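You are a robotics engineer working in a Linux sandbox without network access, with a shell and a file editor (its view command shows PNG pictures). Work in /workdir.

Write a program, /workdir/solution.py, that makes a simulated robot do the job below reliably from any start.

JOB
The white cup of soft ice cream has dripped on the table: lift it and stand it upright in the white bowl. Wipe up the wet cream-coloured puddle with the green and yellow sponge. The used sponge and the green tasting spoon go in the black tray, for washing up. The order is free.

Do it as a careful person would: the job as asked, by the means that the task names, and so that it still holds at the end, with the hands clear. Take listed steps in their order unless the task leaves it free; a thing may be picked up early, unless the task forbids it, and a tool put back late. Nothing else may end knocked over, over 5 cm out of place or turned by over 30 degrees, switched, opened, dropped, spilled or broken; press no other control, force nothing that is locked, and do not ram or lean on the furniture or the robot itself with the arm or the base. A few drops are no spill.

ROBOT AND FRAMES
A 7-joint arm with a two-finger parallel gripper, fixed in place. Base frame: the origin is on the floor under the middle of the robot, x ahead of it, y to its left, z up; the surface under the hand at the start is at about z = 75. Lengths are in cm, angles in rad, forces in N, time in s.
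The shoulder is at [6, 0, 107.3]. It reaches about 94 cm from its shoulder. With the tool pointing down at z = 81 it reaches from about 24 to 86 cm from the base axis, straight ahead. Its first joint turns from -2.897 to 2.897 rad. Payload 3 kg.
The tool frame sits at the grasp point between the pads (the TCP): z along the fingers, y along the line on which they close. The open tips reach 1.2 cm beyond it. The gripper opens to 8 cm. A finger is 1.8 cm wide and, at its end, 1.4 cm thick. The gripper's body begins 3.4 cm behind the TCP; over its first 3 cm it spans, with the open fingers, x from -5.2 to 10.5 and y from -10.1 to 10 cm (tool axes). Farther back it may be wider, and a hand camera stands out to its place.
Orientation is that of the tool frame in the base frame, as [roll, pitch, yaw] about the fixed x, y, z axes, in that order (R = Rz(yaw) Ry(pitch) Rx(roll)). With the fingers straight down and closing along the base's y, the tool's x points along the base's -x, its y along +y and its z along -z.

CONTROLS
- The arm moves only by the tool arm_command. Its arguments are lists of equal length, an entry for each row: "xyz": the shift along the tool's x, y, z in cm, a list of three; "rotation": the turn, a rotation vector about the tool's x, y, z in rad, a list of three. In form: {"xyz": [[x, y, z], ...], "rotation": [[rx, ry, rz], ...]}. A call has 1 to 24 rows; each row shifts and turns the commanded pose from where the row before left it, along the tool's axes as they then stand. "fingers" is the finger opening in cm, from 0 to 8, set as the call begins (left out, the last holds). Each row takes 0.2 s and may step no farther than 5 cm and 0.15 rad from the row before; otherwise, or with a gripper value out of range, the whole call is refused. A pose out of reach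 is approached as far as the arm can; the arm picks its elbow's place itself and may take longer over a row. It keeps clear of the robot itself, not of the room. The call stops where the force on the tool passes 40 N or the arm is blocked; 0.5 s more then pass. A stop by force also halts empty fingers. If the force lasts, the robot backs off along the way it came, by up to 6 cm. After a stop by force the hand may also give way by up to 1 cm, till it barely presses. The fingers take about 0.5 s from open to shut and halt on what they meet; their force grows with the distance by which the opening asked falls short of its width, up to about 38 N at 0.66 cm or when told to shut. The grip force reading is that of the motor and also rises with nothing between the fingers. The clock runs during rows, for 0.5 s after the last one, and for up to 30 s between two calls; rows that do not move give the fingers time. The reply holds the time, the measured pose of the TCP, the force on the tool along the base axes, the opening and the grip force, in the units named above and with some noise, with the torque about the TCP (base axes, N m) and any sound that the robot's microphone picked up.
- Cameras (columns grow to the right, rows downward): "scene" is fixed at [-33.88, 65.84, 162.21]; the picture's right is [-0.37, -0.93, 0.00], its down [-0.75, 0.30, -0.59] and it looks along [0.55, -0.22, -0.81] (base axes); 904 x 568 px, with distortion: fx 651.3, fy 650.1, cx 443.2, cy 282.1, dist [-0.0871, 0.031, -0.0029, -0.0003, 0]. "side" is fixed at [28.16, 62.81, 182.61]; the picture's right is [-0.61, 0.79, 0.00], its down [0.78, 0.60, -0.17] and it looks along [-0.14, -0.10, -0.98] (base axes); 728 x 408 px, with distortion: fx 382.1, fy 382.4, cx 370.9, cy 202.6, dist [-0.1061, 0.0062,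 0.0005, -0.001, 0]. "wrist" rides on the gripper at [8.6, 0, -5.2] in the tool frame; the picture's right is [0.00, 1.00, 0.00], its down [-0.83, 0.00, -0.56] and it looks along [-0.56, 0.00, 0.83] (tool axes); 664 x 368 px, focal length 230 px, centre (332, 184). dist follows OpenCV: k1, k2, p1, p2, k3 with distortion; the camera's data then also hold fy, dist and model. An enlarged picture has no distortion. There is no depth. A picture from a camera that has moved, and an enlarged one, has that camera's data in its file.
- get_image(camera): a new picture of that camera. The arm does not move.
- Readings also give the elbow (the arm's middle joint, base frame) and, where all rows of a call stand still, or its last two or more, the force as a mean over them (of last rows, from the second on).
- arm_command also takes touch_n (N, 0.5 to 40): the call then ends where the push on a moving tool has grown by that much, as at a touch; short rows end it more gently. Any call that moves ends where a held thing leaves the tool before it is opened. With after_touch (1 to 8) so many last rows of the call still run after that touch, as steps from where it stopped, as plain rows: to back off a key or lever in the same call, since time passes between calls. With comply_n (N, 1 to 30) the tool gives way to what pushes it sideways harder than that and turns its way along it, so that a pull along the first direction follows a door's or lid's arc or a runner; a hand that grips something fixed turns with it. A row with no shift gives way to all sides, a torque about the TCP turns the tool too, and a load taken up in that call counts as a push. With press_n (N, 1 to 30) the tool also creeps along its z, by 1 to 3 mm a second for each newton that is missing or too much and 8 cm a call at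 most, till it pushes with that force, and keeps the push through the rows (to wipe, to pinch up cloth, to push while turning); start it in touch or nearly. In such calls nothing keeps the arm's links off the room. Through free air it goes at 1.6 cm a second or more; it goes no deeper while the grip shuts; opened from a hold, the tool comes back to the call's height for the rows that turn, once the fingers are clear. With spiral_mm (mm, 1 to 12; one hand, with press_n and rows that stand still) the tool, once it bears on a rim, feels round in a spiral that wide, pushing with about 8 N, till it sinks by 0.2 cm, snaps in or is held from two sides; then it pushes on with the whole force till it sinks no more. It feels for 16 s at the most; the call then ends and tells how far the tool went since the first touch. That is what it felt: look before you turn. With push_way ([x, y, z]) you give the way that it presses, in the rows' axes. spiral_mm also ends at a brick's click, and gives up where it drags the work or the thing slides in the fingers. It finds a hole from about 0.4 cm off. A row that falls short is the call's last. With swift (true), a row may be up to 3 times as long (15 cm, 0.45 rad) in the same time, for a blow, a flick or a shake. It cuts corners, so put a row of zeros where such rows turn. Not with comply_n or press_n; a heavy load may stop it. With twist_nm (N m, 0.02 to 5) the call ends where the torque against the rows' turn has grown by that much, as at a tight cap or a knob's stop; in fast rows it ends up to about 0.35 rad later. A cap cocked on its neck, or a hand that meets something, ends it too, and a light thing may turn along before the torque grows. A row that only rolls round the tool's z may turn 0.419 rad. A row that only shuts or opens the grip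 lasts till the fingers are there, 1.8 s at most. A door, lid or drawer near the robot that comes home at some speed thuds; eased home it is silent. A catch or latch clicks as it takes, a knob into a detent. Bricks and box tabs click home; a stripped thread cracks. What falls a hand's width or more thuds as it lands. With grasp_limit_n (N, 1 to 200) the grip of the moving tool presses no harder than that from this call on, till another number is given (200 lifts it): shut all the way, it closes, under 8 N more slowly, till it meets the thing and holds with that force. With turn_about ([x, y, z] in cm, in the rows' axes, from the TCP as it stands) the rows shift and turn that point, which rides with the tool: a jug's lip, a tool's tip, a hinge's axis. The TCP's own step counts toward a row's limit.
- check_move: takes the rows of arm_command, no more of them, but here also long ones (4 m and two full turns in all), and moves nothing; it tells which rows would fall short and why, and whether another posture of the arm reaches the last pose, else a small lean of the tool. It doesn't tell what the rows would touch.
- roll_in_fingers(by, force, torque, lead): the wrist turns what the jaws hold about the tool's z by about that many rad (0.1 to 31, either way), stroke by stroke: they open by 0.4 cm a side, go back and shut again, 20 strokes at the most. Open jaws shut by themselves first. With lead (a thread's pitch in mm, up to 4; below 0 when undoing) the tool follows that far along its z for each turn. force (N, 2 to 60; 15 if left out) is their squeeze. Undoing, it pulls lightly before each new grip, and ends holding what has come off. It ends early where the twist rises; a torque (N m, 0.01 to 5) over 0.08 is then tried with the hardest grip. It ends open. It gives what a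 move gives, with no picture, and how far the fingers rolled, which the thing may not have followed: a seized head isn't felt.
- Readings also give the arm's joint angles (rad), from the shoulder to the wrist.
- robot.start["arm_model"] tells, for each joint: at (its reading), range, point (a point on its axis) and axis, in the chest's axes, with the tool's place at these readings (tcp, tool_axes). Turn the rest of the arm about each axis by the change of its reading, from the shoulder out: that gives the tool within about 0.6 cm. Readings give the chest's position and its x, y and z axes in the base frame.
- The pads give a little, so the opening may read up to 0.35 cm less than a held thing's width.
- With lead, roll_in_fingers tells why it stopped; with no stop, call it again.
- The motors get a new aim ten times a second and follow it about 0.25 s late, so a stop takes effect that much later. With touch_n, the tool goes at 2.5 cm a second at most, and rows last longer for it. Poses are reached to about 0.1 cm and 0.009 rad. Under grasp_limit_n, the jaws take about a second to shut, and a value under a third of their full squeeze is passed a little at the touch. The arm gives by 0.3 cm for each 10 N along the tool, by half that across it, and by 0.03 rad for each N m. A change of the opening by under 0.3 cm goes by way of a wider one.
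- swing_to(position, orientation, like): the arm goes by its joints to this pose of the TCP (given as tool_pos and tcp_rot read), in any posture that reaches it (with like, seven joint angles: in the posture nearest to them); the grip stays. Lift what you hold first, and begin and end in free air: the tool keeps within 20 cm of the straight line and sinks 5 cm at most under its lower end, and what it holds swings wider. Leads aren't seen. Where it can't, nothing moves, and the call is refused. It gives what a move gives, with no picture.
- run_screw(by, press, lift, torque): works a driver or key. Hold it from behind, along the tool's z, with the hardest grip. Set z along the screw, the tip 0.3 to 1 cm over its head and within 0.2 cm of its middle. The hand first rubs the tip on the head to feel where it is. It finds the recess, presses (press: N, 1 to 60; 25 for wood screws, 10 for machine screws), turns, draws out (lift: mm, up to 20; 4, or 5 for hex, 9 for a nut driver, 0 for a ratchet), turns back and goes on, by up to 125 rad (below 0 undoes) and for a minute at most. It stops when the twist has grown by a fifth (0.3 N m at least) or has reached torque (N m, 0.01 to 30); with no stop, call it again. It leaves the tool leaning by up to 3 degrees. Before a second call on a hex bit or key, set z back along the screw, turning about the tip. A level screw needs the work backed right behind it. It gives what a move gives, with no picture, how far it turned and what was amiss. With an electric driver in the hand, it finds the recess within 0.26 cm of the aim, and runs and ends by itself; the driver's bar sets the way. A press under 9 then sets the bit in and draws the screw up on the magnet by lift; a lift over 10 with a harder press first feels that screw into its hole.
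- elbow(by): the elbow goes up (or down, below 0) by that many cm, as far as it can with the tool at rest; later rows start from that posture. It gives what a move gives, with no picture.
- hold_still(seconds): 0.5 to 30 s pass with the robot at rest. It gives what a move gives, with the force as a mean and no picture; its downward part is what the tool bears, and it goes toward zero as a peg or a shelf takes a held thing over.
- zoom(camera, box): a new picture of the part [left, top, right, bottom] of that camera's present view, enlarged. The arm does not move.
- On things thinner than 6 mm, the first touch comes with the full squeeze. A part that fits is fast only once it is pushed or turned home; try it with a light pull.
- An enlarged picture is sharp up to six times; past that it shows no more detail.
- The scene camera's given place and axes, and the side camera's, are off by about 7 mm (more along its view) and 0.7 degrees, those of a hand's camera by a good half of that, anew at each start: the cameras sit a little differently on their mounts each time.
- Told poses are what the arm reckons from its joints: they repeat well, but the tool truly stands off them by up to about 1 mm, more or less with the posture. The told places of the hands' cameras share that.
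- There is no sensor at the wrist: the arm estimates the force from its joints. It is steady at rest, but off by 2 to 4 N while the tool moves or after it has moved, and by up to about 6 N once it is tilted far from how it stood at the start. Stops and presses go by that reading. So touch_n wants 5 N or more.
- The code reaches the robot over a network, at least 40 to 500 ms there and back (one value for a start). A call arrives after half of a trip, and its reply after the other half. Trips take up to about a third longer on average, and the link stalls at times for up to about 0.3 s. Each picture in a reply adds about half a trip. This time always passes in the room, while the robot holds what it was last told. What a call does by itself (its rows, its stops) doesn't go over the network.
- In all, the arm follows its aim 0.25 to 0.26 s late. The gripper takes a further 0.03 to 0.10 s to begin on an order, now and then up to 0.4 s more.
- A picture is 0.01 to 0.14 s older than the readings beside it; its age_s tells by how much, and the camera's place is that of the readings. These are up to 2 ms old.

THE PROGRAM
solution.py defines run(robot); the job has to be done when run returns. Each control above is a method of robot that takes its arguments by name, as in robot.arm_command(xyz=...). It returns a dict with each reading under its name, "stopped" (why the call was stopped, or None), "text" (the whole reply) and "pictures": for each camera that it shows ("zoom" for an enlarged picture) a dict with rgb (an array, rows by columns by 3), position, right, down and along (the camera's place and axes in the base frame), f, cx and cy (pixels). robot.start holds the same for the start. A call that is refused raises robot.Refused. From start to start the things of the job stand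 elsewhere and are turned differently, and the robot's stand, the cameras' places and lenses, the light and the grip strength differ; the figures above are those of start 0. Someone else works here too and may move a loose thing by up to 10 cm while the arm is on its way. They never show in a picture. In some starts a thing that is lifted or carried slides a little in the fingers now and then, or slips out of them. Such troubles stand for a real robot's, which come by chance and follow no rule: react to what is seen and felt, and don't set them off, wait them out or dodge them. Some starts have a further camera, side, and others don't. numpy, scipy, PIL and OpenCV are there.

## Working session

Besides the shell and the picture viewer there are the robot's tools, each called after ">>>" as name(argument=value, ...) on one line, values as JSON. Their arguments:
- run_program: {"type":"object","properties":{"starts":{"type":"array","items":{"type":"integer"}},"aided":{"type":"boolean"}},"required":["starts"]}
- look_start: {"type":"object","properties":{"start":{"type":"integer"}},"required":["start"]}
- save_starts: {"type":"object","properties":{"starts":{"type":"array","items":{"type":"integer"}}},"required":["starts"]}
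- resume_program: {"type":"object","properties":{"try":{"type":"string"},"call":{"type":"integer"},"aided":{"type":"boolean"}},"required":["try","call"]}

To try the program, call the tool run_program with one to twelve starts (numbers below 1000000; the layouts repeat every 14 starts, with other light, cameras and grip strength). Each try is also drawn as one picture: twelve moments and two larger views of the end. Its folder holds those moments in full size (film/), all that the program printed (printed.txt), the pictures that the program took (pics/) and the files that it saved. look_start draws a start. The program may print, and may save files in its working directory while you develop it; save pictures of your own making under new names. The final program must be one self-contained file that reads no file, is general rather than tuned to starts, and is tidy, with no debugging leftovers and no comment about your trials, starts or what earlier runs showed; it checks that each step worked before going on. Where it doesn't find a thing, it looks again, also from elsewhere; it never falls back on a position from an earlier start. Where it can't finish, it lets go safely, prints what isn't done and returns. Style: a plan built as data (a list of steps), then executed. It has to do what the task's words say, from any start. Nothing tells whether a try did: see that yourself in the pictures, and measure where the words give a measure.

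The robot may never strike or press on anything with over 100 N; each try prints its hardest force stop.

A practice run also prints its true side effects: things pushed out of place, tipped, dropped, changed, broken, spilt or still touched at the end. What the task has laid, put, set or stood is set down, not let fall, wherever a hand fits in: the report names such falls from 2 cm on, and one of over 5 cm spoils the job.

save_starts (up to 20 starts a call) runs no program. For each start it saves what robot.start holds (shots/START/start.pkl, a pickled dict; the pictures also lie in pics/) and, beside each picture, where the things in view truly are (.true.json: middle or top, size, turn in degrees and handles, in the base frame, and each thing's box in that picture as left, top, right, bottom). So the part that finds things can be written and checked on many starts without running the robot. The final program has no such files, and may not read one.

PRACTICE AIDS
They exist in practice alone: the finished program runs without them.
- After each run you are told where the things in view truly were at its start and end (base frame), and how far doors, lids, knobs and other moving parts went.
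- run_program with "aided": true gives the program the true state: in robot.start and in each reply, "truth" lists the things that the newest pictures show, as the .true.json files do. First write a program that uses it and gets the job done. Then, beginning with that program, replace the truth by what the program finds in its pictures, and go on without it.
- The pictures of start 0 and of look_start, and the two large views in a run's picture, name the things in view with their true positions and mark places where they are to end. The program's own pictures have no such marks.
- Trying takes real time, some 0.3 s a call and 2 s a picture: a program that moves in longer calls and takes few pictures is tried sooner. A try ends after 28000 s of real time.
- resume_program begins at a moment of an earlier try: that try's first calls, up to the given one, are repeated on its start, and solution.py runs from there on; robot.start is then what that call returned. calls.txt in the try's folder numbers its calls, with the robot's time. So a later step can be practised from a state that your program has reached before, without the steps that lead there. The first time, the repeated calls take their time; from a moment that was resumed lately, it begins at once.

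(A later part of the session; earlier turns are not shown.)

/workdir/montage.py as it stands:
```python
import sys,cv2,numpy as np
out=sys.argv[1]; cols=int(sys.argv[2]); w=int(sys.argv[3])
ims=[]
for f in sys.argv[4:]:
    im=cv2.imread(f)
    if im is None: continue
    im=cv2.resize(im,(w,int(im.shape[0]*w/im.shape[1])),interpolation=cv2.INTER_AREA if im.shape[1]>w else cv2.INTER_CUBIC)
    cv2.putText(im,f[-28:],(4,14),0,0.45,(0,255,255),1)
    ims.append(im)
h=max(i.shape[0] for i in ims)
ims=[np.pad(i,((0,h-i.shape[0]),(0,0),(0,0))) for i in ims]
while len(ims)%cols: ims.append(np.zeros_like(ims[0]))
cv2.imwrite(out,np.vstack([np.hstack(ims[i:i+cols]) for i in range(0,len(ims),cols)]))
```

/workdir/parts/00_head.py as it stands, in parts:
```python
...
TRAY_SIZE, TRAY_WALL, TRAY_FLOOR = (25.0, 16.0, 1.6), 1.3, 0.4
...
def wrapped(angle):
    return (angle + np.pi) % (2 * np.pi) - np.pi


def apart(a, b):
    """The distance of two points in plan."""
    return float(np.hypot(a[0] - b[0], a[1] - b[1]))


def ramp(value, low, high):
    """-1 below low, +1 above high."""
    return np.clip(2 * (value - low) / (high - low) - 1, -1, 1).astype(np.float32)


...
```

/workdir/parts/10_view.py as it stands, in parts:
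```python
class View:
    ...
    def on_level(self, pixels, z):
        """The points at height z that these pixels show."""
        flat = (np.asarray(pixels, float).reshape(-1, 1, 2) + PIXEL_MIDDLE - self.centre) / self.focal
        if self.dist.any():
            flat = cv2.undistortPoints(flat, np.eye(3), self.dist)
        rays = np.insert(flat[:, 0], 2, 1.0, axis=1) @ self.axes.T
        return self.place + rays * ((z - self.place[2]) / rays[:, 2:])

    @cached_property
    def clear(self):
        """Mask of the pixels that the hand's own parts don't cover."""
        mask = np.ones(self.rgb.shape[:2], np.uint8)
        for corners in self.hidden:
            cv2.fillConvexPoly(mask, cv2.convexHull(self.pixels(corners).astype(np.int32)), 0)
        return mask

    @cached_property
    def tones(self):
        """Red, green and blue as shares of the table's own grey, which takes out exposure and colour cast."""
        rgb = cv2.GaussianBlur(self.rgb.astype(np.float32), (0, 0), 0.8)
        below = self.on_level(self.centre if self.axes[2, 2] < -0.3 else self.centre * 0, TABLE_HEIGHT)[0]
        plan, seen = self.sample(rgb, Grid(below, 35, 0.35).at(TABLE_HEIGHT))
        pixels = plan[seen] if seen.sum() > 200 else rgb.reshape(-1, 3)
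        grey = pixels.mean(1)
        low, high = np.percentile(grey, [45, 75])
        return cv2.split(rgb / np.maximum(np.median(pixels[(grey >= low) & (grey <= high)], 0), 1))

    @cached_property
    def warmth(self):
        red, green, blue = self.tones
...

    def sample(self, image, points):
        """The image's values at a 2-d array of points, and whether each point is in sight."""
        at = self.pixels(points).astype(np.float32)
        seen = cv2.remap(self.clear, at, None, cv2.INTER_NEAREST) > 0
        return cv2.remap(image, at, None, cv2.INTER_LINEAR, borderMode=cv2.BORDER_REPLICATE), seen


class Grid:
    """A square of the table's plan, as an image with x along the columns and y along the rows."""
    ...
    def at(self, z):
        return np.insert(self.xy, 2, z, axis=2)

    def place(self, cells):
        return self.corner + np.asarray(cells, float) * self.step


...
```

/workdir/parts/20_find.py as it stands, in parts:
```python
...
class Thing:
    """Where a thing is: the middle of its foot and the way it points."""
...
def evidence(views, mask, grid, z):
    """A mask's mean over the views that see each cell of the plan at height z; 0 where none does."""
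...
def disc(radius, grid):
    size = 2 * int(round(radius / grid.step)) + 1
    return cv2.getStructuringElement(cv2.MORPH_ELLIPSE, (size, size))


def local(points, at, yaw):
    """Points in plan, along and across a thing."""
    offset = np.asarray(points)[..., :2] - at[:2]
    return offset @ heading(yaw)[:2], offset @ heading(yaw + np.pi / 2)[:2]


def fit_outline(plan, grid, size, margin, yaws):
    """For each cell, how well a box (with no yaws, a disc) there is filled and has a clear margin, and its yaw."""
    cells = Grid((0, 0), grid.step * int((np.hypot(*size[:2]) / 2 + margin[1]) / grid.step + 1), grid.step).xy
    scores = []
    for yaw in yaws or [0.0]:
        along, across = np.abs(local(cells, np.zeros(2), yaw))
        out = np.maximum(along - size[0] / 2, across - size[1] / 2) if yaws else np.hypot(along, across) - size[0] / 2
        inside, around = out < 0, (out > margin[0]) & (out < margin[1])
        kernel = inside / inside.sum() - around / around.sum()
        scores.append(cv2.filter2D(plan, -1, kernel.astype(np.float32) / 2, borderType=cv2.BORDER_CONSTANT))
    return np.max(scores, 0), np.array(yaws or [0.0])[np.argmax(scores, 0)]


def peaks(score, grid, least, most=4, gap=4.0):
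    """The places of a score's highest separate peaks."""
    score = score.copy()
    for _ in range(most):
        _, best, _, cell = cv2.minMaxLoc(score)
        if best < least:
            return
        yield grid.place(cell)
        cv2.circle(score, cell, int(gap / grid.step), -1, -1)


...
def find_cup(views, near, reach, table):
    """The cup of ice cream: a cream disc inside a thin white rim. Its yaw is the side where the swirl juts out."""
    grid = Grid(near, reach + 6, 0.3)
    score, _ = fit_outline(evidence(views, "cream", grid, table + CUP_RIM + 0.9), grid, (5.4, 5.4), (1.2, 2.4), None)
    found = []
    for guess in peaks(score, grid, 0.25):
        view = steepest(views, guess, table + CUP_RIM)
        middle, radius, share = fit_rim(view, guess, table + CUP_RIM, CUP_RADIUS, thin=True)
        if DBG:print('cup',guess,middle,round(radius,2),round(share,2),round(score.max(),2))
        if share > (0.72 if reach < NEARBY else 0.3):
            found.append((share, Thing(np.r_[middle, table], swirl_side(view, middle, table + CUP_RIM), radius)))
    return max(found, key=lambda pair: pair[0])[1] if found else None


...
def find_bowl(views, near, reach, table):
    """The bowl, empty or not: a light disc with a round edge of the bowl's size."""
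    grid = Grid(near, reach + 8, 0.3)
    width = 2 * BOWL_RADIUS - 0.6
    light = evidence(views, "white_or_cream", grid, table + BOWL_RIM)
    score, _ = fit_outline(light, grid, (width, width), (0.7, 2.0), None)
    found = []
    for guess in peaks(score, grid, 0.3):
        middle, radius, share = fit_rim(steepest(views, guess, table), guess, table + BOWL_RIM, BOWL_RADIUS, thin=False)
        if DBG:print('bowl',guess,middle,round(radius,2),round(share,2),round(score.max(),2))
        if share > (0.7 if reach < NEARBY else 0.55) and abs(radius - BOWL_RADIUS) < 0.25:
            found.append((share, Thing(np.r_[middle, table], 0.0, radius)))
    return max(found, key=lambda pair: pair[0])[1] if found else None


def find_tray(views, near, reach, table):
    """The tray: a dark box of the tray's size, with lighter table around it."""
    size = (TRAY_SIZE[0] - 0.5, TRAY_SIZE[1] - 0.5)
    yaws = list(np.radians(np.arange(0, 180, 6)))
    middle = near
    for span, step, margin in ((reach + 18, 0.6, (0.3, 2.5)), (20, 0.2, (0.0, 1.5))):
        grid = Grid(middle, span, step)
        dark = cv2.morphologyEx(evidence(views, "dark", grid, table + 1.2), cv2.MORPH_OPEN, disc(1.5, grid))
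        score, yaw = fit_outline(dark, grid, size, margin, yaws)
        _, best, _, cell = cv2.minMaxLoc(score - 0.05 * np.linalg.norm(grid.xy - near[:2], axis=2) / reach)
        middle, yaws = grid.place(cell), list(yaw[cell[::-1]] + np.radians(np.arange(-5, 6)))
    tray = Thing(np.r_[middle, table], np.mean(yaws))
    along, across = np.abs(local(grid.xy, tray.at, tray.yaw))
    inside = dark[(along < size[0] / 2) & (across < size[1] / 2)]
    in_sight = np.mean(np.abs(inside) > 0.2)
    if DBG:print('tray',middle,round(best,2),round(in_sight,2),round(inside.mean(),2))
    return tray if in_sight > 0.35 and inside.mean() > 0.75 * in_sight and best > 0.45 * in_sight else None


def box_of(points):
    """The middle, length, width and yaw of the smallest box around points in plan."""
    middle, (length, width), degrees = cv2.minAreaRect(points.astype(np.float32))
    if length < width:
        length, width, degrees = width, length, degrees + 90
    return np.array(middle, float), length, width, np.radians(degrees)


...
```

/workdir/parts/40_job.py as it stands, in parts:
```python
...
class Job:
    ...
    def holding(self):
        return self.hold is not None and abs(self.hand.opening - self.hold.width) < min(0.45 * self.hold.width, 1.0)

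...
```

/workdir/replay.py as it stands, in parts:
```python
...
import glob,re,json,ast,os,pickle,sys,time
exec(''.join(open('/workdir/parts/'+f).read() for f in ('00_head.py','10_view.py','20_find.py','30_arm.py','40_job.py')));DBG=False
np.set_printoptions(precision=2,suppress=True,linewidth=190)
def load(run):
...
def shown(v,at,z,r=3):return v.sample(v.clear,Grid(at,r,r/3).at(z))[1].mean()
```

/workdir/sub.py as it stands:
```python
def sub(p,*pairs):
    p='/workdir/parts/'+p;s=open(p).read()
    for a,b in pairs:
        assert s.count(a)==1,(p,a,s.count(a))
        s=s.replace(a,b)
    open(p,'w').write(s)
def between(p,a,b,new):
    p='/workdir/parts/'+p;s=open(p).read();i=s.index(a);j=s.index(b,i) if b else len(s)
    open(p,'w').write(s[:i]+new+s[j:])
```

>>> resume_program(try="009_start2", call=22, aided=true)

```text
start 2: the program ran to its end; ended at 43 s after 14 calls; force stops 0; side effects: served cup is still touched; sponge was laid on the spill, not wiped over it; picture: runs/010_start2/film.png
truly, at the start (base frame, cm): small white ice cream cup middle [30.3, 45.5, 80.4], turned 89.0 degrees; sundae bowl middle [45.2, 80.6, 77.3], turned 133.0 degrees; tasting spoon middle [42.4, 33.3, 75.2], turned 43.0 degrees; serving tray middle [13.2, 53.5, 75.8], turned -12.0 degrees; sponge middle [21.3, 75.1, 76.6]; reset key middle [59.2, -7.7, 114.8], slid to -0.0 (shut 0.0, open 0.2); firm key middle [61.5, -7.7, 114.8], slid to -0.0 (shut 0.0, open 0.2); upper right head knob middle [69.3, -3.9, 103.8], turned to 0.0 degrees (shut 0.0, open 180.0); vanilla lever middle [74.5, 1.5, 111.0], turned to -0.0 degrees (shut 0.0, open 40.0); lower right head knob middle [69.3, -3.9, 94.7], turned to 0.0 degrees (shut 0.0, open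 180.0); twist lever middle [80.7, 1.5, 111.0], turned to -0.0 degrees (shut 0.0, open 40.0); chocolate lever middle [87.0, 1.5, 111.0], turned to -0.0 degrees (shut 0.0, open 40.0)
truly, at the end (base frame, cm): small white ice cream cup middle [30.3, 45.5, 81.4], turned 87.0 degrees; sundae bowl middle [45.2, 80.6, 77.3], turned 133.0 degrees; tasting spoon middle [42.4, 33.3, 75.2], turned 43.0 degrees; serving tray middle [13.2, 53.5, 75.8], turned -12.0 degrees; sponge middle [21.3, 75.1, 76.6]
truly, parts that move: reset key slides from 0 (shut) to 2 (open) mm: -0 at the start, -0 to -0 on the way, -0 at the end; firm key slides from 0 (shut) to 2 (open) mm: -0 at the start, -0 to -0 on the way, -0 at the end; upper right head knob turns from 0 (shut) to 180 (open) degrees: 0 at the start, 0 to 0 on the way, 0 at the end; vanilla lever turns from 0 (shut) to 40 (open) degrees: -0 at the start, -0 to -0 on the way, -0 at the end; lower right head knob turns from 0 (shut) to 180 (open) degrees: 0 at the start, 0 to 0 on the way, 0 at the end; twist lever turns from 0 (shut) to 40 (open) degrees: -0 at the start, -0 to -0 on the way, -0 at the end; chocolate lever turns from 0 (shut) to 40 (open) degrees: -0 at the start, -0 to -0 on the way, -0 at the end
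start [29.79 45.49 81.54] F [0.9, 0.3, -2.4] o 8.01 0.0 [30.3, 45.5, 80.4] 0
grip [29.78 45.48 81.56] F [0.8, 0.4, -1.8] o 6.66 10.0 [30.3, 45.5, 80.4] 0
up [29.81 45.54 81.98] F [0.0, -0.8, -4.0] o 6.66 9.7 [30.4, 45.5, 80.8] 0
up [29.83 45.5  82.44] F [0.1, -0.7, -3.4] o 6.66 9.9 [30.4, 45.5, 81.3] 0
up [29.81 45.49 82.76] F [0.1, -0.7, -4.3] o 6.66 9.6 [30.4, 45.5, 81.6] 0
up [29.84 45.49 83.15] F [-0.4, -0.9, -4.2] o 6.66 10.2 [30.4, 45.5, 82.0] 0
up [29.82 45.53 83.64] F [0.7, -0.6, -2.6] o 6.36 0.1 [30.4, 45.5, 80.4] 0
up [29.85 45.49 83.95] F [0.8, -0.6, -5.1] o 5.85 9.3 [30.4, 45.5, 80.6] 2
up [29.83 45.52 84.37] F [0.7, -0.7, -5.2] o 5.79 9.5 [30.4, 45.6, 81.0] 2
up [29.75 45.49 84.78] F [0.7, -0.3, -4.7] o 5.79 9.7 [30.3, 45.5, 81.4] 2
wait [29.76 45.51 84.78] F [1.0, -0.2, -4.6] o 5.79 9.4 [30.3, 45.5, 81.4] 2
wait [29.76 45.51 84.78] F [0.9, -0.1, -4.6] o 5.79 9.7 [30.3, 45.5, 81.4] 2
wait [29.76 45.51 84.78] F [0.8, -0.1, -4.7] o 5.79 9.3 [30.3, 45.5, 81.4] 2
wait [29.76 45.51 84.78] F [0.7, -0.1, -4.9] o 5.79 9.5 [30.3, 45.5, 81.4] 2
time_s: 42.9
tool_pos: [29.76, 45.51, 84.78]
tcp_rot: [3.141, -0.866, 0.032]
contact_force: [0.7, -0.1, -4.9]
mean force: [0.85, -0.2, -4.81]
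ft_torque: [0.05, -0.2, -0.22]
opening: 5.79
finger_force: 9.5
joint angles: [1.196, 0.325, 0.066, 2.365, -1.508, 0.822, -0.607]
elbow: [12.01, 16.92, 134.6]
joints allow a turn about the tool's z of: [2.618, -2.967]
chest position: [-0.01, 0.0, 107.28]
chest axes: [[1.0, 0.0, 0.0], [0.0, 1.0, 0.0], [0.0, 0.0, 1.0]]
```

```bash
cd /workdir
cat > t_tray.py <<'E'
from replay import *
import pickle
def dataset(runs):
    for r in runs:
        for e in load(r):
            e['run']=r;yield e
if __name__=='__main__':
    D=list(dataset(sys.argv[1:]))
    for e in D:
        c,y=e['T']['tray'];v=e['view']
        s=shown(v,c,76,8)
        if s<.4 or apart(c,v.place)>25:continue
        t=find_tray([v],np.r_[c[:2]+[.7,-.5],75],14,75.)
        print(e['run'],e['t'],e['file'][-14:],e['held'],round(s,2),'h',round(v.place[2]-75),'d',round(apart(c,v.place)),t and (t.at[:2]-c[:2],round(np.degrees(wrapped(2*(t.yaw-np.radians(y+90)))/2),1)))
E
python3 t_tray.py 009_start0 009_start1 009_start8 008_start0 | awk 'NR%3==0' | head -90
```

```text
009_start0 74.6 /062_wrist.png None 1.0 h 43 d 12 (array([0.1, 0.7]), np.float64(1.0))
009_start0 126.5 /109_wrist.png spoon 0.84 h 15 d 12 (array([0.1, 0.5]), np.float64(-1.0))
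009_start0 211.4 /157_wrist.png sponge 0.47 h 16 d 9 (array([0.5, 0.7]), np.float64(1.0))
009_start0 245.2 /181_wrist.png None 1.0 h 42 d 12 (array([0.1, 0.7]), np.float64(1.0))
009_start0 293.1 /225_wrist.png None 1.0 h 30 d 0 (array([-0.1,  0.5]), np.float64(0.0))
009_start0 334.7 /259_wrist.png None 1.0 h 43 d 12 (array([0.1, 0.7]), np.float64(1.0))
009_start0 367.9 /289_wrist.png None 1.0 h 30 d 1 (array([-0.1,  0.5]), np.float64(0.0))
009_start1 10.2 /009_wrist.png None 1.0 h 33 d 18 (array([-0.1, -0.3]), np.float64(0.0))
009_start1 77.0 /058_wrist.png None 0.53 h 29 d 21 None
009_start1 121.8 /101_wrist.png None 1.0 h 42 d 7 (array([ 0.3, -0.1]), np.float64(0.0))
009_start1 150.8 /130_wrist.png spoon 0.88 h 22 d 12 None
009_start1 190.0 /163_wrist.png spoon 0.82 h 14 d 13 (array([ 0.1, -0.1]), np.float64(-3.0))
009_start1 211.4 /180_wrist.png None 1.0 h 29 d 1 (array([0.5, 0.1]), np.float64(0.0))
009_start1 234.2 /201_wrist.png spoon 0.88 h 22 d 13 None
009_start1 319.3 /249_wrist.png sponge 0.71 h 23 d 9 None
009_start1 365.1 /280_wrist.png sponge 0.71 h 23 d 9 None
009_start1 409.4 /309_wrist.png sponge 0.47 h 16 d 9 None
009_start1 439.6 /331_wrist.png None 1.0 h 42 d 17 (array([ 0.1, -0.3]), np.float64(0.0))
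009_start1 459.7 /350_wrist.png None 1.0 h 42 d 17 (array([ 0.1, -0.3]), np.float64(0.0))
009_start1 479.5 /369_wrist.png None 1.0 h 42 d 17 (array([ 0.1, -0.3]), np.float64(0.0))
009_start1 493.3 /382_wrist.png None 1.0 h 29 d 1 (array([ 0.3, -0.1]), np.float64(0.0))
009_start1 514.0 /402_wrist.png spoon 0.88 h 22 d 12 None
009_start1 554.6 /434_wrist.png spoon 0.88 h 22 d 12 None
009_start1 596.1 /464_wrist.png spoon 0.82 h 14 d 12 None
009_start1 617.6 /480_wrist.png None 0.43 h 29 d 20 (array([1.5, 0.5]), np.float64(-7.0))
009_start1 659.4 /510_wrist.png sponge 0.47 h 15 d 9 None
009_start1 683.7 /525_wrist.png None 1.0 h 29 d 1 (array([ 0.3, -0.1]), np.float64(0.0))
009_start1 707.8 /543_wrist.png sponge 0.71 h 23 d 9 None
009_start1 742.2 /568_wrist.png None 1.0 h 42 d 7 (array([ 0.3, -0.1]), np.float64(0.0))
009_start1 761.8 /587_wrist.png None 1.0 h 42 d 7 (array([ 0.3, -0.1]), np.float64(0.0))
009_start1 781.5 /606_wrist.png None 1.0 h 42 d 7 (array([ 0.3, -0.1]), np.float64(0.0))
009_start1 809.0 /631_wrist.png spoon 0.88 h 22 d 13 None
009_start1 848.5 /661_wrist.png spoon 0.82 h 14 d 12 None
009_start1 869.8 /677_wrist.png None 1.0 h 29 d 1 (array([0.5, 0.1]), np.float64(0.0))
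009_start1 892.0 /696_wrist.png spoon 0.88 h 22 d 13 None
009_start1 935.5 /725_wrist.png sponge 0.45 h 15 d 9 None
009_start1 959.4 /741_wrist.png None 1.0 h 29 d 1 (array([ 0.3, -0.1]), np.float64(0.0))
009_start8 7.8 /007_wrist.png None 0.86 h 29 d 11 (array([-0.9,  0.3]), np.float64(1.0))
009_start8 76.9 /078_wrist.png None 1.0 h 41 d 8 (array([-0.1, -0.1]), np.float64(0.0))
009_start8 111.5 /112_wrist.png spoon 0.45 h 6 d 12 None
009_start8 180.2 /157_wrist.png sponge 0.45 h 15 d 9 None
009_start8 184.9 /163_wrist.png sponge 0.45 h 15 d 9 None
009_start8 218.6 /180_wrist.png None 1.0 h 28 d 1 (array([-0.1,  0.5]), np.float64(0.0))
009_start8 223.6 /186_wrist.png None 0.94 h 11 d 10 None
009_start8 231.9 /196_wrist.png None 1.0 h 28 d 2 (array([-0.1,  0.5]), np.float64(0.0))
009_start8 236.0 /201_wrist.png None 0.94 h 11 d 10 None
009_start8 285.2 /254_wrist.png None 1.0 h 41 d 8 (array([-0.3,  0.3]), np.float64(-1.0))
009_start8 297.3 /268_wrist.png None 1.0 h 28 d 1 (array([-0.1,  0.5]), np.float64(0.0))
009_start8 301.5 /273_wrist.png None 0.94 h 11 d 10 None
009_start8 312.0 /284_wrist.png None 1.0 h 17 d 10 (array([-0.5,  0.3]), np.float64(3.0))
009_start8 320.4 /293_wrist.png None 1.0 h 28 d 1 (array([-0.3,  0.3]), np.float64(0.0))
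009_start8 325.5 /300_wrist.png None 0.94 h 11 d 10 None
009_start8 358.6 /334_wrist.png None 1.0 h 41 d 8 (array([-0.3,  0.3]), np.float64(0.0))
009_start8 385.9 /363_wrist.png None 1.0 h 28 d 1 (array([-0.1,  0.5]), np.float64(0.0))
009_start8 391.1 /369_wrist.png None 0.94 h 11 d 10 None
009_start8 399.4 /378_wrist.png None 1.0 h 28 d 2 (array([-0.1,  0.5]), np.float64(0.0))
009_start8 403.6 /383_wrist.png None 0.94 h 11 d 10 None
009_start8 414.4 /394_wrist.png None 1.0 h 17 d 10 (array([-0.7,  0.5]), np.float64(1.0))
008_start0 9.0 /007_wrist.png None 0.94 h 31 d 16 (array([-0.5,  0.7]), np.float64(-2.0))
008_start0 98.9 /080_wrist.png None 0.41 h 29 d 23 (array([1.3, 1.3]), np.float64(-2.0))
008_start0 142.8 /120_wrist.png None 1.0 h 30 d 1 (array([0.3, 0.5]), np.float64(1.0))
008_start0 187.2 /152_wrist.png None 0.92 h 30 d 1 (array([0.5, 0.7]), np.float64(0.0))
008_start0 323.8 /231_wrist.png None 0.78 h 30 d 18 (array([ 1.3, -0.9]), np.float64(-3.0))
008_start0 430.1 /311_wrist.png None 0.78 h 30 d 18 (array([ 1.3, -0.7]), np.float64(-3.0))
008_start0 474.1 /344_wrist.png None 0.78 h 30 d 18 None
008_start0 580.9 /423_wrist.png None 0.8 h 30 d 17 None
008_start0 624.9 /455_wrist.png None 0.8 h 30 d 17 None
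008_start0 731.6 /534_wrist.png None 0.82 h 30 d 17 None
```

```bash
cd /workdir; R=runs; python3 montage.py v/a.png 3 560 $R/009_start1/pics/{130,163,180,249,309}_wrist.png $R/009_start8/pics/{157,180,186}_wrist.png $R/009_start0/pics/{109,157,225}_wrist.png $R/008_start0/pics/344_wrist.png
```

```text
(no output)
```

View /workdir/v/a.png

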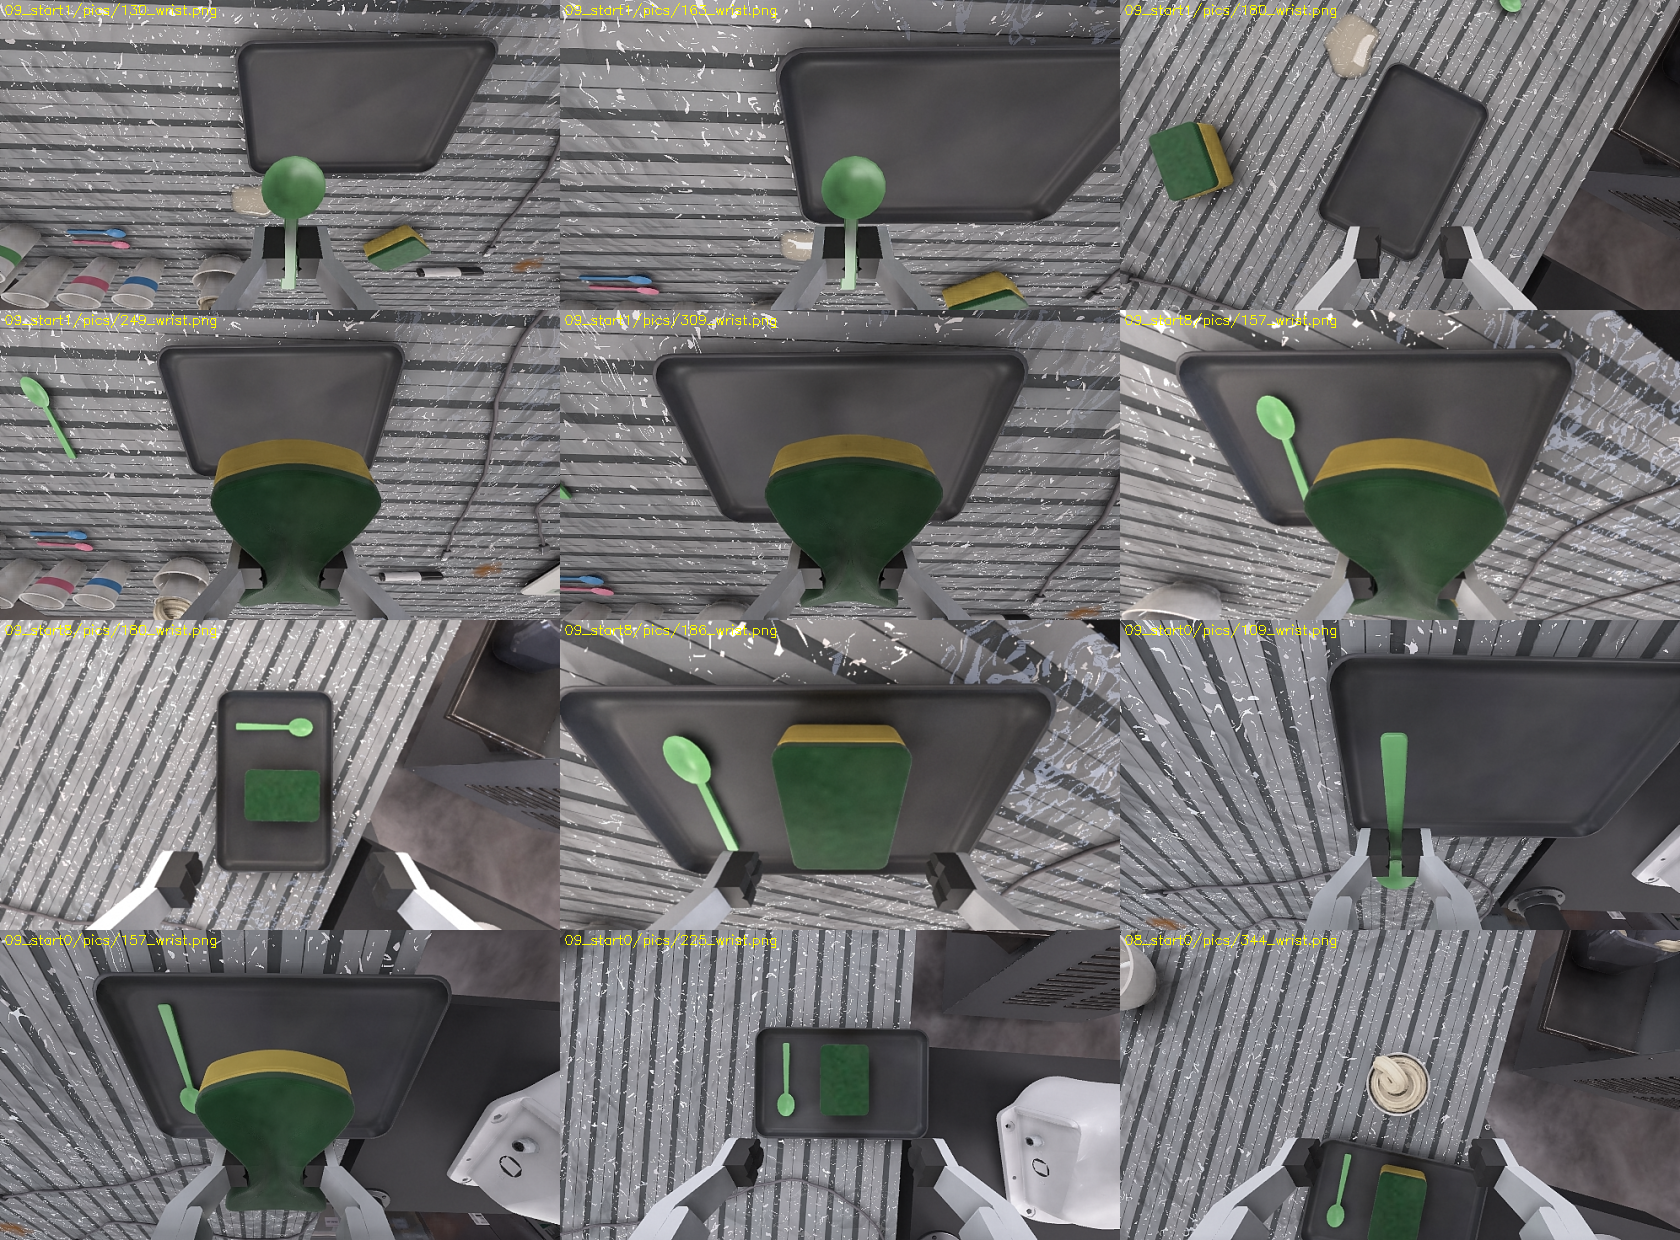

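```bash
cd /workdir; cat > ds.py <<'E'
"""Cache of replayed views"""
from replay import *
def views(*runs):
    for r in runs:
        for e in load(r):
            e['run']=r;e['n']=int(e['file'][-13:-10]);yield e
def pick(run,*ns):return [e for e in views(run) if e['n'] in ns]
def tile(ims,cols,out):
    ims=[np.clip(i,0,255).astype(np.uint8) for i in ims];ims=[cv2.cvtColor(i,cv2.COLOR_GRAY2BGR) if i.ndim==2 else i for i in ims]
    while len(ims)%cols:ims.append(ims[0]*0)
    cv2.imwrite(out,np.vstack([np.hstack(ims[i:i+cols]) for i in range(0,len(ims),cols)]))
E
cat > t_a.py <<'E'
from ds import *
E=pick('009_start1',130,163,180,309)+pick('009_start8',157,186)+pick('009_start0',109,225)
ims=[];prof=[]
for e in E:
    c,y=e['T']['tray'];v=e['view'];g=Grid(c,18,0.15);y=np.radians(y+90)
    tone,seen=v.sample(v.tones[1],g.at(76.5))
    rough=cv2.morphologyEx(v.tones[1],cv2.MORPH_GRADIENT,np.ones((3,3),np.uint8))
    r,_=v.sample(rough,g.at(76.5));r=cv2.blur(np.minimum(r,.3),(13,13))
    ims+=[tone*170*seen,r*1500*seen]
    al,ac=np.abs(local(g.xy,c,y));out=np.maximum(al-12.5,ac-8)
    print(e['n'],'tone',np.array([np.median(tone[seen&(abs(out-d)<.1)]) for d in np.arange(-1.6,1.1,.2)]),'rough',np.percentile(r[seen&(out<-2)],[50,90]),np.percentile(r[seen&(out>1.5)],[10,50]))
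tile(ims,6,'v/a.png')
E
python3 t_a.py
```

```text
130 tone [0.58 0.55 0.54 0.49 0.45 0.41 0.39 0.53 0.64 0.69 0.72 0.73 0.82 0.92] rough [0.01 0.03] [0.11 0.16]
163 tone [0.51 0.5  0.49 0.47 0.43 0.4  0.4  0.53 0.63 0.81 0.99 1.02 1.03 1.04] rough [0.01 0.04] [0.11 0.17]
180 tone [0.51 0.5  0.49 0.44 0.4  0.38 0.39 0.51 0.76 0.89 0.9  0.9  0.89 0.88] rough [0.01 0.02] [0.11 0.16]
309 tone [0.58 0.51 0.47 0.46 0.44 0.41 0.39 0.5  0.6  0.73 0.91 0.91 0.98 0.99] rough [0.01 0.03] [0.1  0.15]
157 tone [0.53 0.52 0.51 0.49 0.45 0.4  0.41 0.51 0.55 0.69 0.84 0.87 0.9  0.92] rough [0.01 0.08] [0.1  0.15]
186 tone [0.53 0.52 0.5  0.48 0.46 0.43 0.44 0.47 0.5  0.62 0.74 0.9  0.97 0.99] rough [0.02 0.07] [0.1  0.17]
109 tone [0.56 0.55 0.55 0.53 0.49 0.44 0.42 0.5  0.65 0.7  0.83 0.91 0.96 0.99] rough [0.01 0.02] [0.01 0.14]
225 tone [0.44 0.46 0.45 0.4  0.34 0.32 0.33 0.41 0.55 0.73 0.84 0.84 0.88 0.91] rough [0.02 0.09] [0.02 0.14]
```

View /workdir/v/a.png

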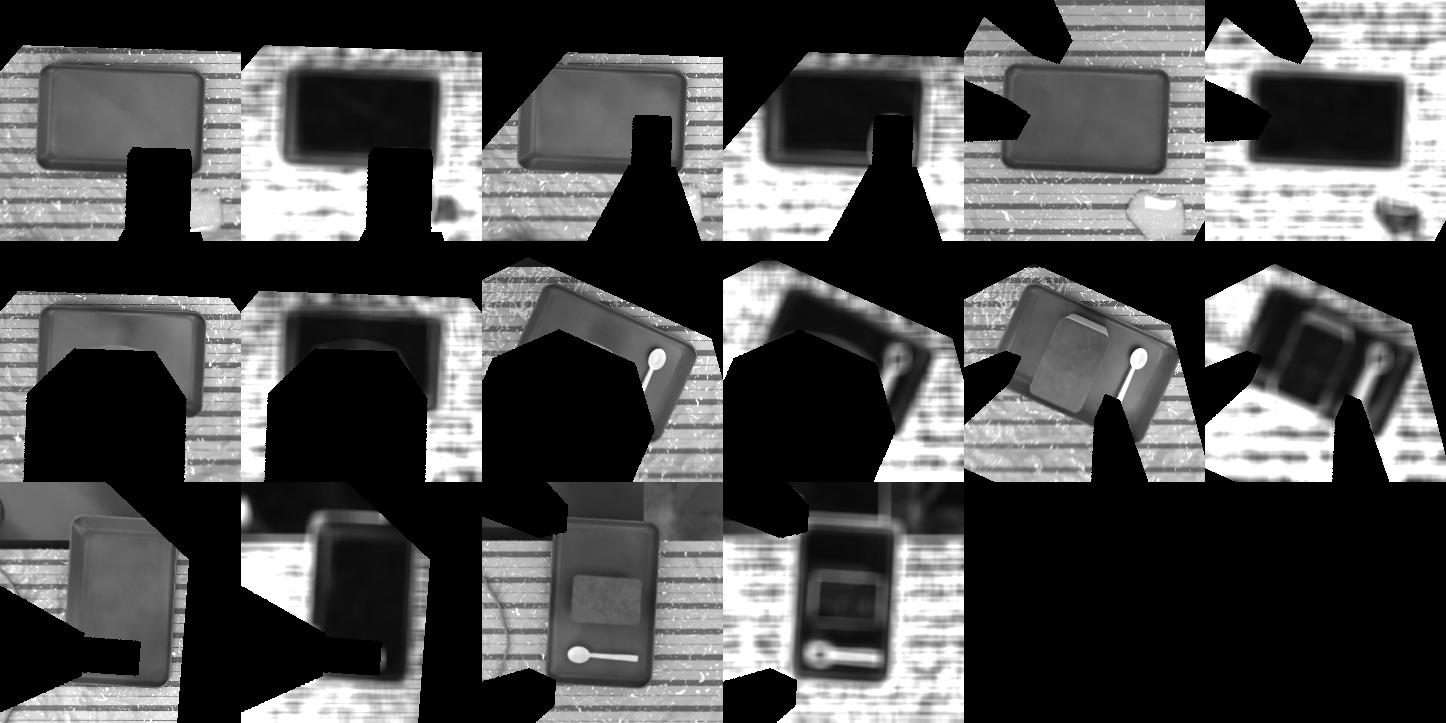

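```bash
cd /workdir; cat > ed.py <<'E'
from sub import *
between('10_view.py','''    @cached_property
    def dark(self):''','''    def sample(self''','''    @cached_property
    def dark(self):
        return ramp(-self.tones[1], -0.9, -0.35)

    @cached_property
    def black(self):
        """Dark, or without pattern where there is a sheen; undecided at green or yellow things that lie on top."""
        tone = self.tones[1]
        rough = cv2.blur(cv2.morphologyEx(tone, cv2.MORPH_GRADIENT, np.ones((3, 3), np.uint8)), (5, 5))
        sheen = np.minimum(ramp(-rough, -0.08, -0.04), ramp(-tone, -1.05, -0.9))
        coloured = cv2.dilate(np.maximum(self.green, self.green_or_yellow), np.ones((7, 7), np.uint8))
        return np.maximum(ramp(-tone, -0.8, -0.6), sheen) * (1 - coloured) / 2

''')
between('20_find.py','def fit_outline','def peaks','''def fit_outline(plan, grid, size, margin, yaws=None, depth=np.inf):
    """For each cell, how well a box (with no yaws, a disc) there is filled and has a clear margin, and its yaw."""
    cells = Grid((0, 0), grid.step * int((np.hypot(*size[:2]) / 2 + margin[1]) / grid.step + 1), grid.step).xy
    scores = []
    for yaw in yaws or [0.0]:
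        along, across = np.abs(local(cells, np.zeros(2), yaw))
        out = np.maximum(along - size[0] / 2, across - size[1] / 2) if yaws else np.hypot(along, across) - size[0] / 2
        inside, around = (out < 0) & (out > -depth), (out > margin[0]) & (out < margin[1])
        kernel = inside / inside.sum() - around / around.sum()
        scores.append(cv2.filter2D(plan, -1, kernel.astype(np.float32) / 2, borderType=cv2.BORDER_CONSTANT))
    return np.max(scores, 0), np.array(yaws or [0.0])[np.argmax(scores, 0)]


''')
sub('20_find.py',('(5.4, 5.4), (1.2, 2.4), None)','(5.4, 5.4), (1.2, 2.4))'),('(0.7, 2.0), None)','(0.7, 2.0))'))
between('20_find.py','def find_tray','def box_of','''def find_tray(views, near, reach, table):
    """The tray: a black box of the tray's size, whose rim is darker than the table around it."""
    coarse = Grid(near, reach + 18, 0.5)
    black = cv2.morphologyEx(evidence(views, "black", coarse, table + 1.2), cv2.MORPH_OPEN, disc(1.0, coarse))
    score, yaws = fit_outline(black, coarse, np.subtract(TRAY_SIZE, 0.5), (0.3, 2.5), list(np.radians(range(0, 180, 5))))
    cell = cv2.minMaxLoc(score - 0.05 * np.linalg.norm(coarse.xy - near[:2], axis=2) / reach)[3]
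    guess, yaw = coarse.place(cell), yaws[cell[::-1]]
    fine = Grid(guess, 18, 0.15)
    dark = evidence(views, "dark", fine, table + TRAY_SIZE[2] - 0.2)
    score, yaws = fit_outline(dark, fine, np.subtract(TRAY_SIZE, 0.3), (0.1, 0.8), list(yaw + np.radians(range(-6, 7))), 0.7)
    _, contrast, _, cell = cv2.minMaxLoc(score * (np.linalg.norm(fine.xy - guess, axis=2) < 3))
    tray = Thing(np.r_[fine.place(cell), table], yaws[cell[::-1]])
    along, across = np.abs(local(coarse.xy, tray.at, tray.yaw))
    inside = black[(along < TRAY_SIZE[0] / 2 - 0.5) & (across < TRAY_SIZE[1] / 2 - 0.5)]
    in_sight = np.mean(np.abs(inside) > 0.2)
    if DBG:print('tray',tray.at,round(contrast,2),round(in_sight,2),round(inside.mean(),2))
    return tray if in_sight > 0.3 and inside.mean() > 0.75 * in_sight and contrast > 0.3 * in_sight else None


''')
E
python3 ed.py
cat > t_tray.py <<'E'
from ds import *
import replay
seen=set();res=[]
for e in views(*sys.argv[1:]):
    c,y=e['T']['tray'];v=e['view']
    key=(e['run'],tuple(np.round(v.place/2)),round(e['pose'].yaw*3),e['held'],tuple(np.round(c)))
    if key in seen:continue
    seen.add(key)
    s=shown(v,c,76,8)
    if s<.3 or apart(c,v.place)>32:continue
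    out=[];replay.DBG=True;replay.print=lambda *a:out.extend(a[2:])
    t0=time.time();t=find_tray([v],np.r_[c[:2]+[3,-2.5],75],14,75.)
    err=t and apart(t.at,c);res.append(err)
    if not t or err>.45:print(e['run'],e['n'],e['held'],round(s,2),'h',round(v.place[2]-75),'d',round(apart(c,v.place)),np.array(out),t and (t.at[:2]-c[:2],round(float(np.degrees(wrapped(2*(t.yaw-np.radians(y+90)))/2)),1)))
ok=np.array([r for r in res if r is not None]);print(len(res),len(ok),np.percentile(ok,[50,90,100]),time.time()-t0)
E
python3 t_tray.py 009_start0 009_start1 009_start8 009_start2 008_start0
```

```text
009_start0 10 None 1.0 h 34 d 27 [0.28 1.   0.99] None
009_start0 15 None 1.0 h 46 d 29 [0.35 0.98 0.98] (array([0., 1.]), -1.0)
009_start0 20 None 0.41 h 30 d 23 [0.17 0.48 0.47] (array([0.85, 0.7 ]), -3.0)
009_start0 54 None 0.61 h 43 d 28 [0.3  0.64 0.63] (array([-0.2 ,  1.05]), -1.0)
009_start0 74 None 0.59 h 42 d 28 [0.29 0.64 0.64] (array([-0.2 ,  1.05]), -1.0)
009_start0 157 sponge 0.47 h 16 d 9 [0.17 0.81 0.8 ] None
009_start0 163 sponge 0.47 h 9 d 9 [0.21 0.38 0.19] None
009_start1 19 None 0.53 h 29 d 21 [0.19 0.6  0.54] (array([4.4, 4.1]), -83.0)
009_start1 104 None 0.69 h 42 d 29 [0.3  0.68 0.67] (array([ 1.2 , -0.15]), 0.0)
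009_start1 214 None 1.0 h 29 d 30 [0.32 0.98 0.85] (array([0.3 , 2.95]), -2.0)
009_start1 248 sponge 0.71 h 23 d 9 [0.38 0.74 0.72] (array([ 0. , -0.5]), 2.0)
009_start1 265 None 0.84 h 29 d 30 [0.11 0.85 0.82] None
009_start1 280 sponge 0.71 h 23 d 9 [0.39 0.76 0.74] (array([ 0.  , -0.65]), 2.0)
009_start1 713 None 0.96 h 29 d 31 [0.32 0.98 0.81] (array([0.3 , 3.15]), -2.0)
009_start1 743 None 0.84 h 29 d 31 [0.12 0.79 0.75] None
009_start8 52 None 0.57 h 41 d 26 [0.24 0.68 0.68] (array([0.45, 0.3 ]), 0.0)
009_start8 57 None 0.61 h 41 d 30 [0.23 0.89 0.32] None
009_start8 91 None 0.51 h 16 d 30 [0.21 0.53 0.5 ] (array([0.35, 0.65]), 0.0)
009_start8 112 spoon 0.45 h 6 d 12 [0.05 0.4  0.11] None
009_start8 134 sponge 0.82 h 23 d 29 [0.17 0.78 0.77] None
009_start8 186 None 0.94 h 11 d 10 [0.28 0.47 0.45] (array([-0.1,  0.5]), -2.0)
009_start2 5 None 1.0 h 39 d 18 [0.44 0.99 0.99] (array([-0.3 ,  0.35]), 0.0)
009_start2 7 None 1.0 h 31 d 23 [0.37 1.   0.99] (array([-0.45,  0.3 ]), 0.0)
009_start2 9 None 1.0 h 34 d 24 [0.44 1.   1.  ] (array([-0.5 ,  0.15]), 0.0)
009_start2 19 None 0.55 h 30 d 18 [0.28 0.64 0.62] (array([0.7, 0. ]), 0.0)
009_start2 43 None 0.61 h 29 d 21 [0.14 0.64 0.63] None
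009_start2 154 None 0.37 h 29 d 24 [0.2  0.28 0.27] None
009_start2 258 sponge 0.49 h 9 d 9 [0.22 0.5  0.43] (array([-0.15,  0.65]), 0.0)
009_start2 300 None 0.71 h 29 d 17 [0.24 0.68 0.15] None
009_start2 344 None 0.94 h 13 d 9 [0.33 0.53 0.5 ] (array([-0.45,  0.15]), -1.0)
009_start2 352 sponge 0.33 h 24 d 28 [0.15 0.41 0.4 ] (array([ 0.7 , -1.15]), -8.0)
008_start0 10 None 1.0 h 34 d 27 [0.29 1.   0.99] None
008_start0 15 None 1.0 h 46 d 29 [0.35 0.98 0.98] (array([0.  , 1.15]), -1.0)
008_start0 20 None 0.41 h 29 d 23 [0.17 0.47 0.47] (array([0.7 , 0.85]), -3.0)
008_start0 93 None 0.78 h 29 d 18 [0.13 0.81 0.79] None
008_start0 216 sponge 0.39 h 16 d 9 [0.11 0.8  0.79] None
008_start0 221 sponge 0.43 h 9 d 9 [0.22 0.38 0.23] None
008_start0 285 None 0.78 h 30 d 18 [0.18 1.   0.97] None
94 78 [0.31 1.08 6.01] 1.076578140258789
```

```bash
cd /workdir; cat > t_a.py <<'E'
from ds import *
E=pick('009_start1',19,214,265)+pick('009_start8',57,134)+pick('009_start2',43,300)+pick('008_start0',93,216,285)+pick('009_start0',157,10)
ims=[];prof=[]
for e in E:
    c,y=e['T']['tray'];v=e['view'];g=Grid(c,20,0.2);y=np.radians(y+90)
    rgb,seen=v.sample(v.rgb,g.at(76.4));rgb=rgb[...,::-1]*seen[...,None]
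    al,ac=np.abs(local(g.xy,c,y));out=np.maximum(al-12.5,ac-8);rgb[abs(out)<.06]=(0,0,255)
    cv2.putText(rgb,str(e['n']),(3,12),0,.45,(0,255,255))
    ims+=[rgb,128+127*evidence([v],'black',g,76.2)]
tile(ims,8,'v/a.png')
E
python3 t_a.py
```

```text
(no output)
```

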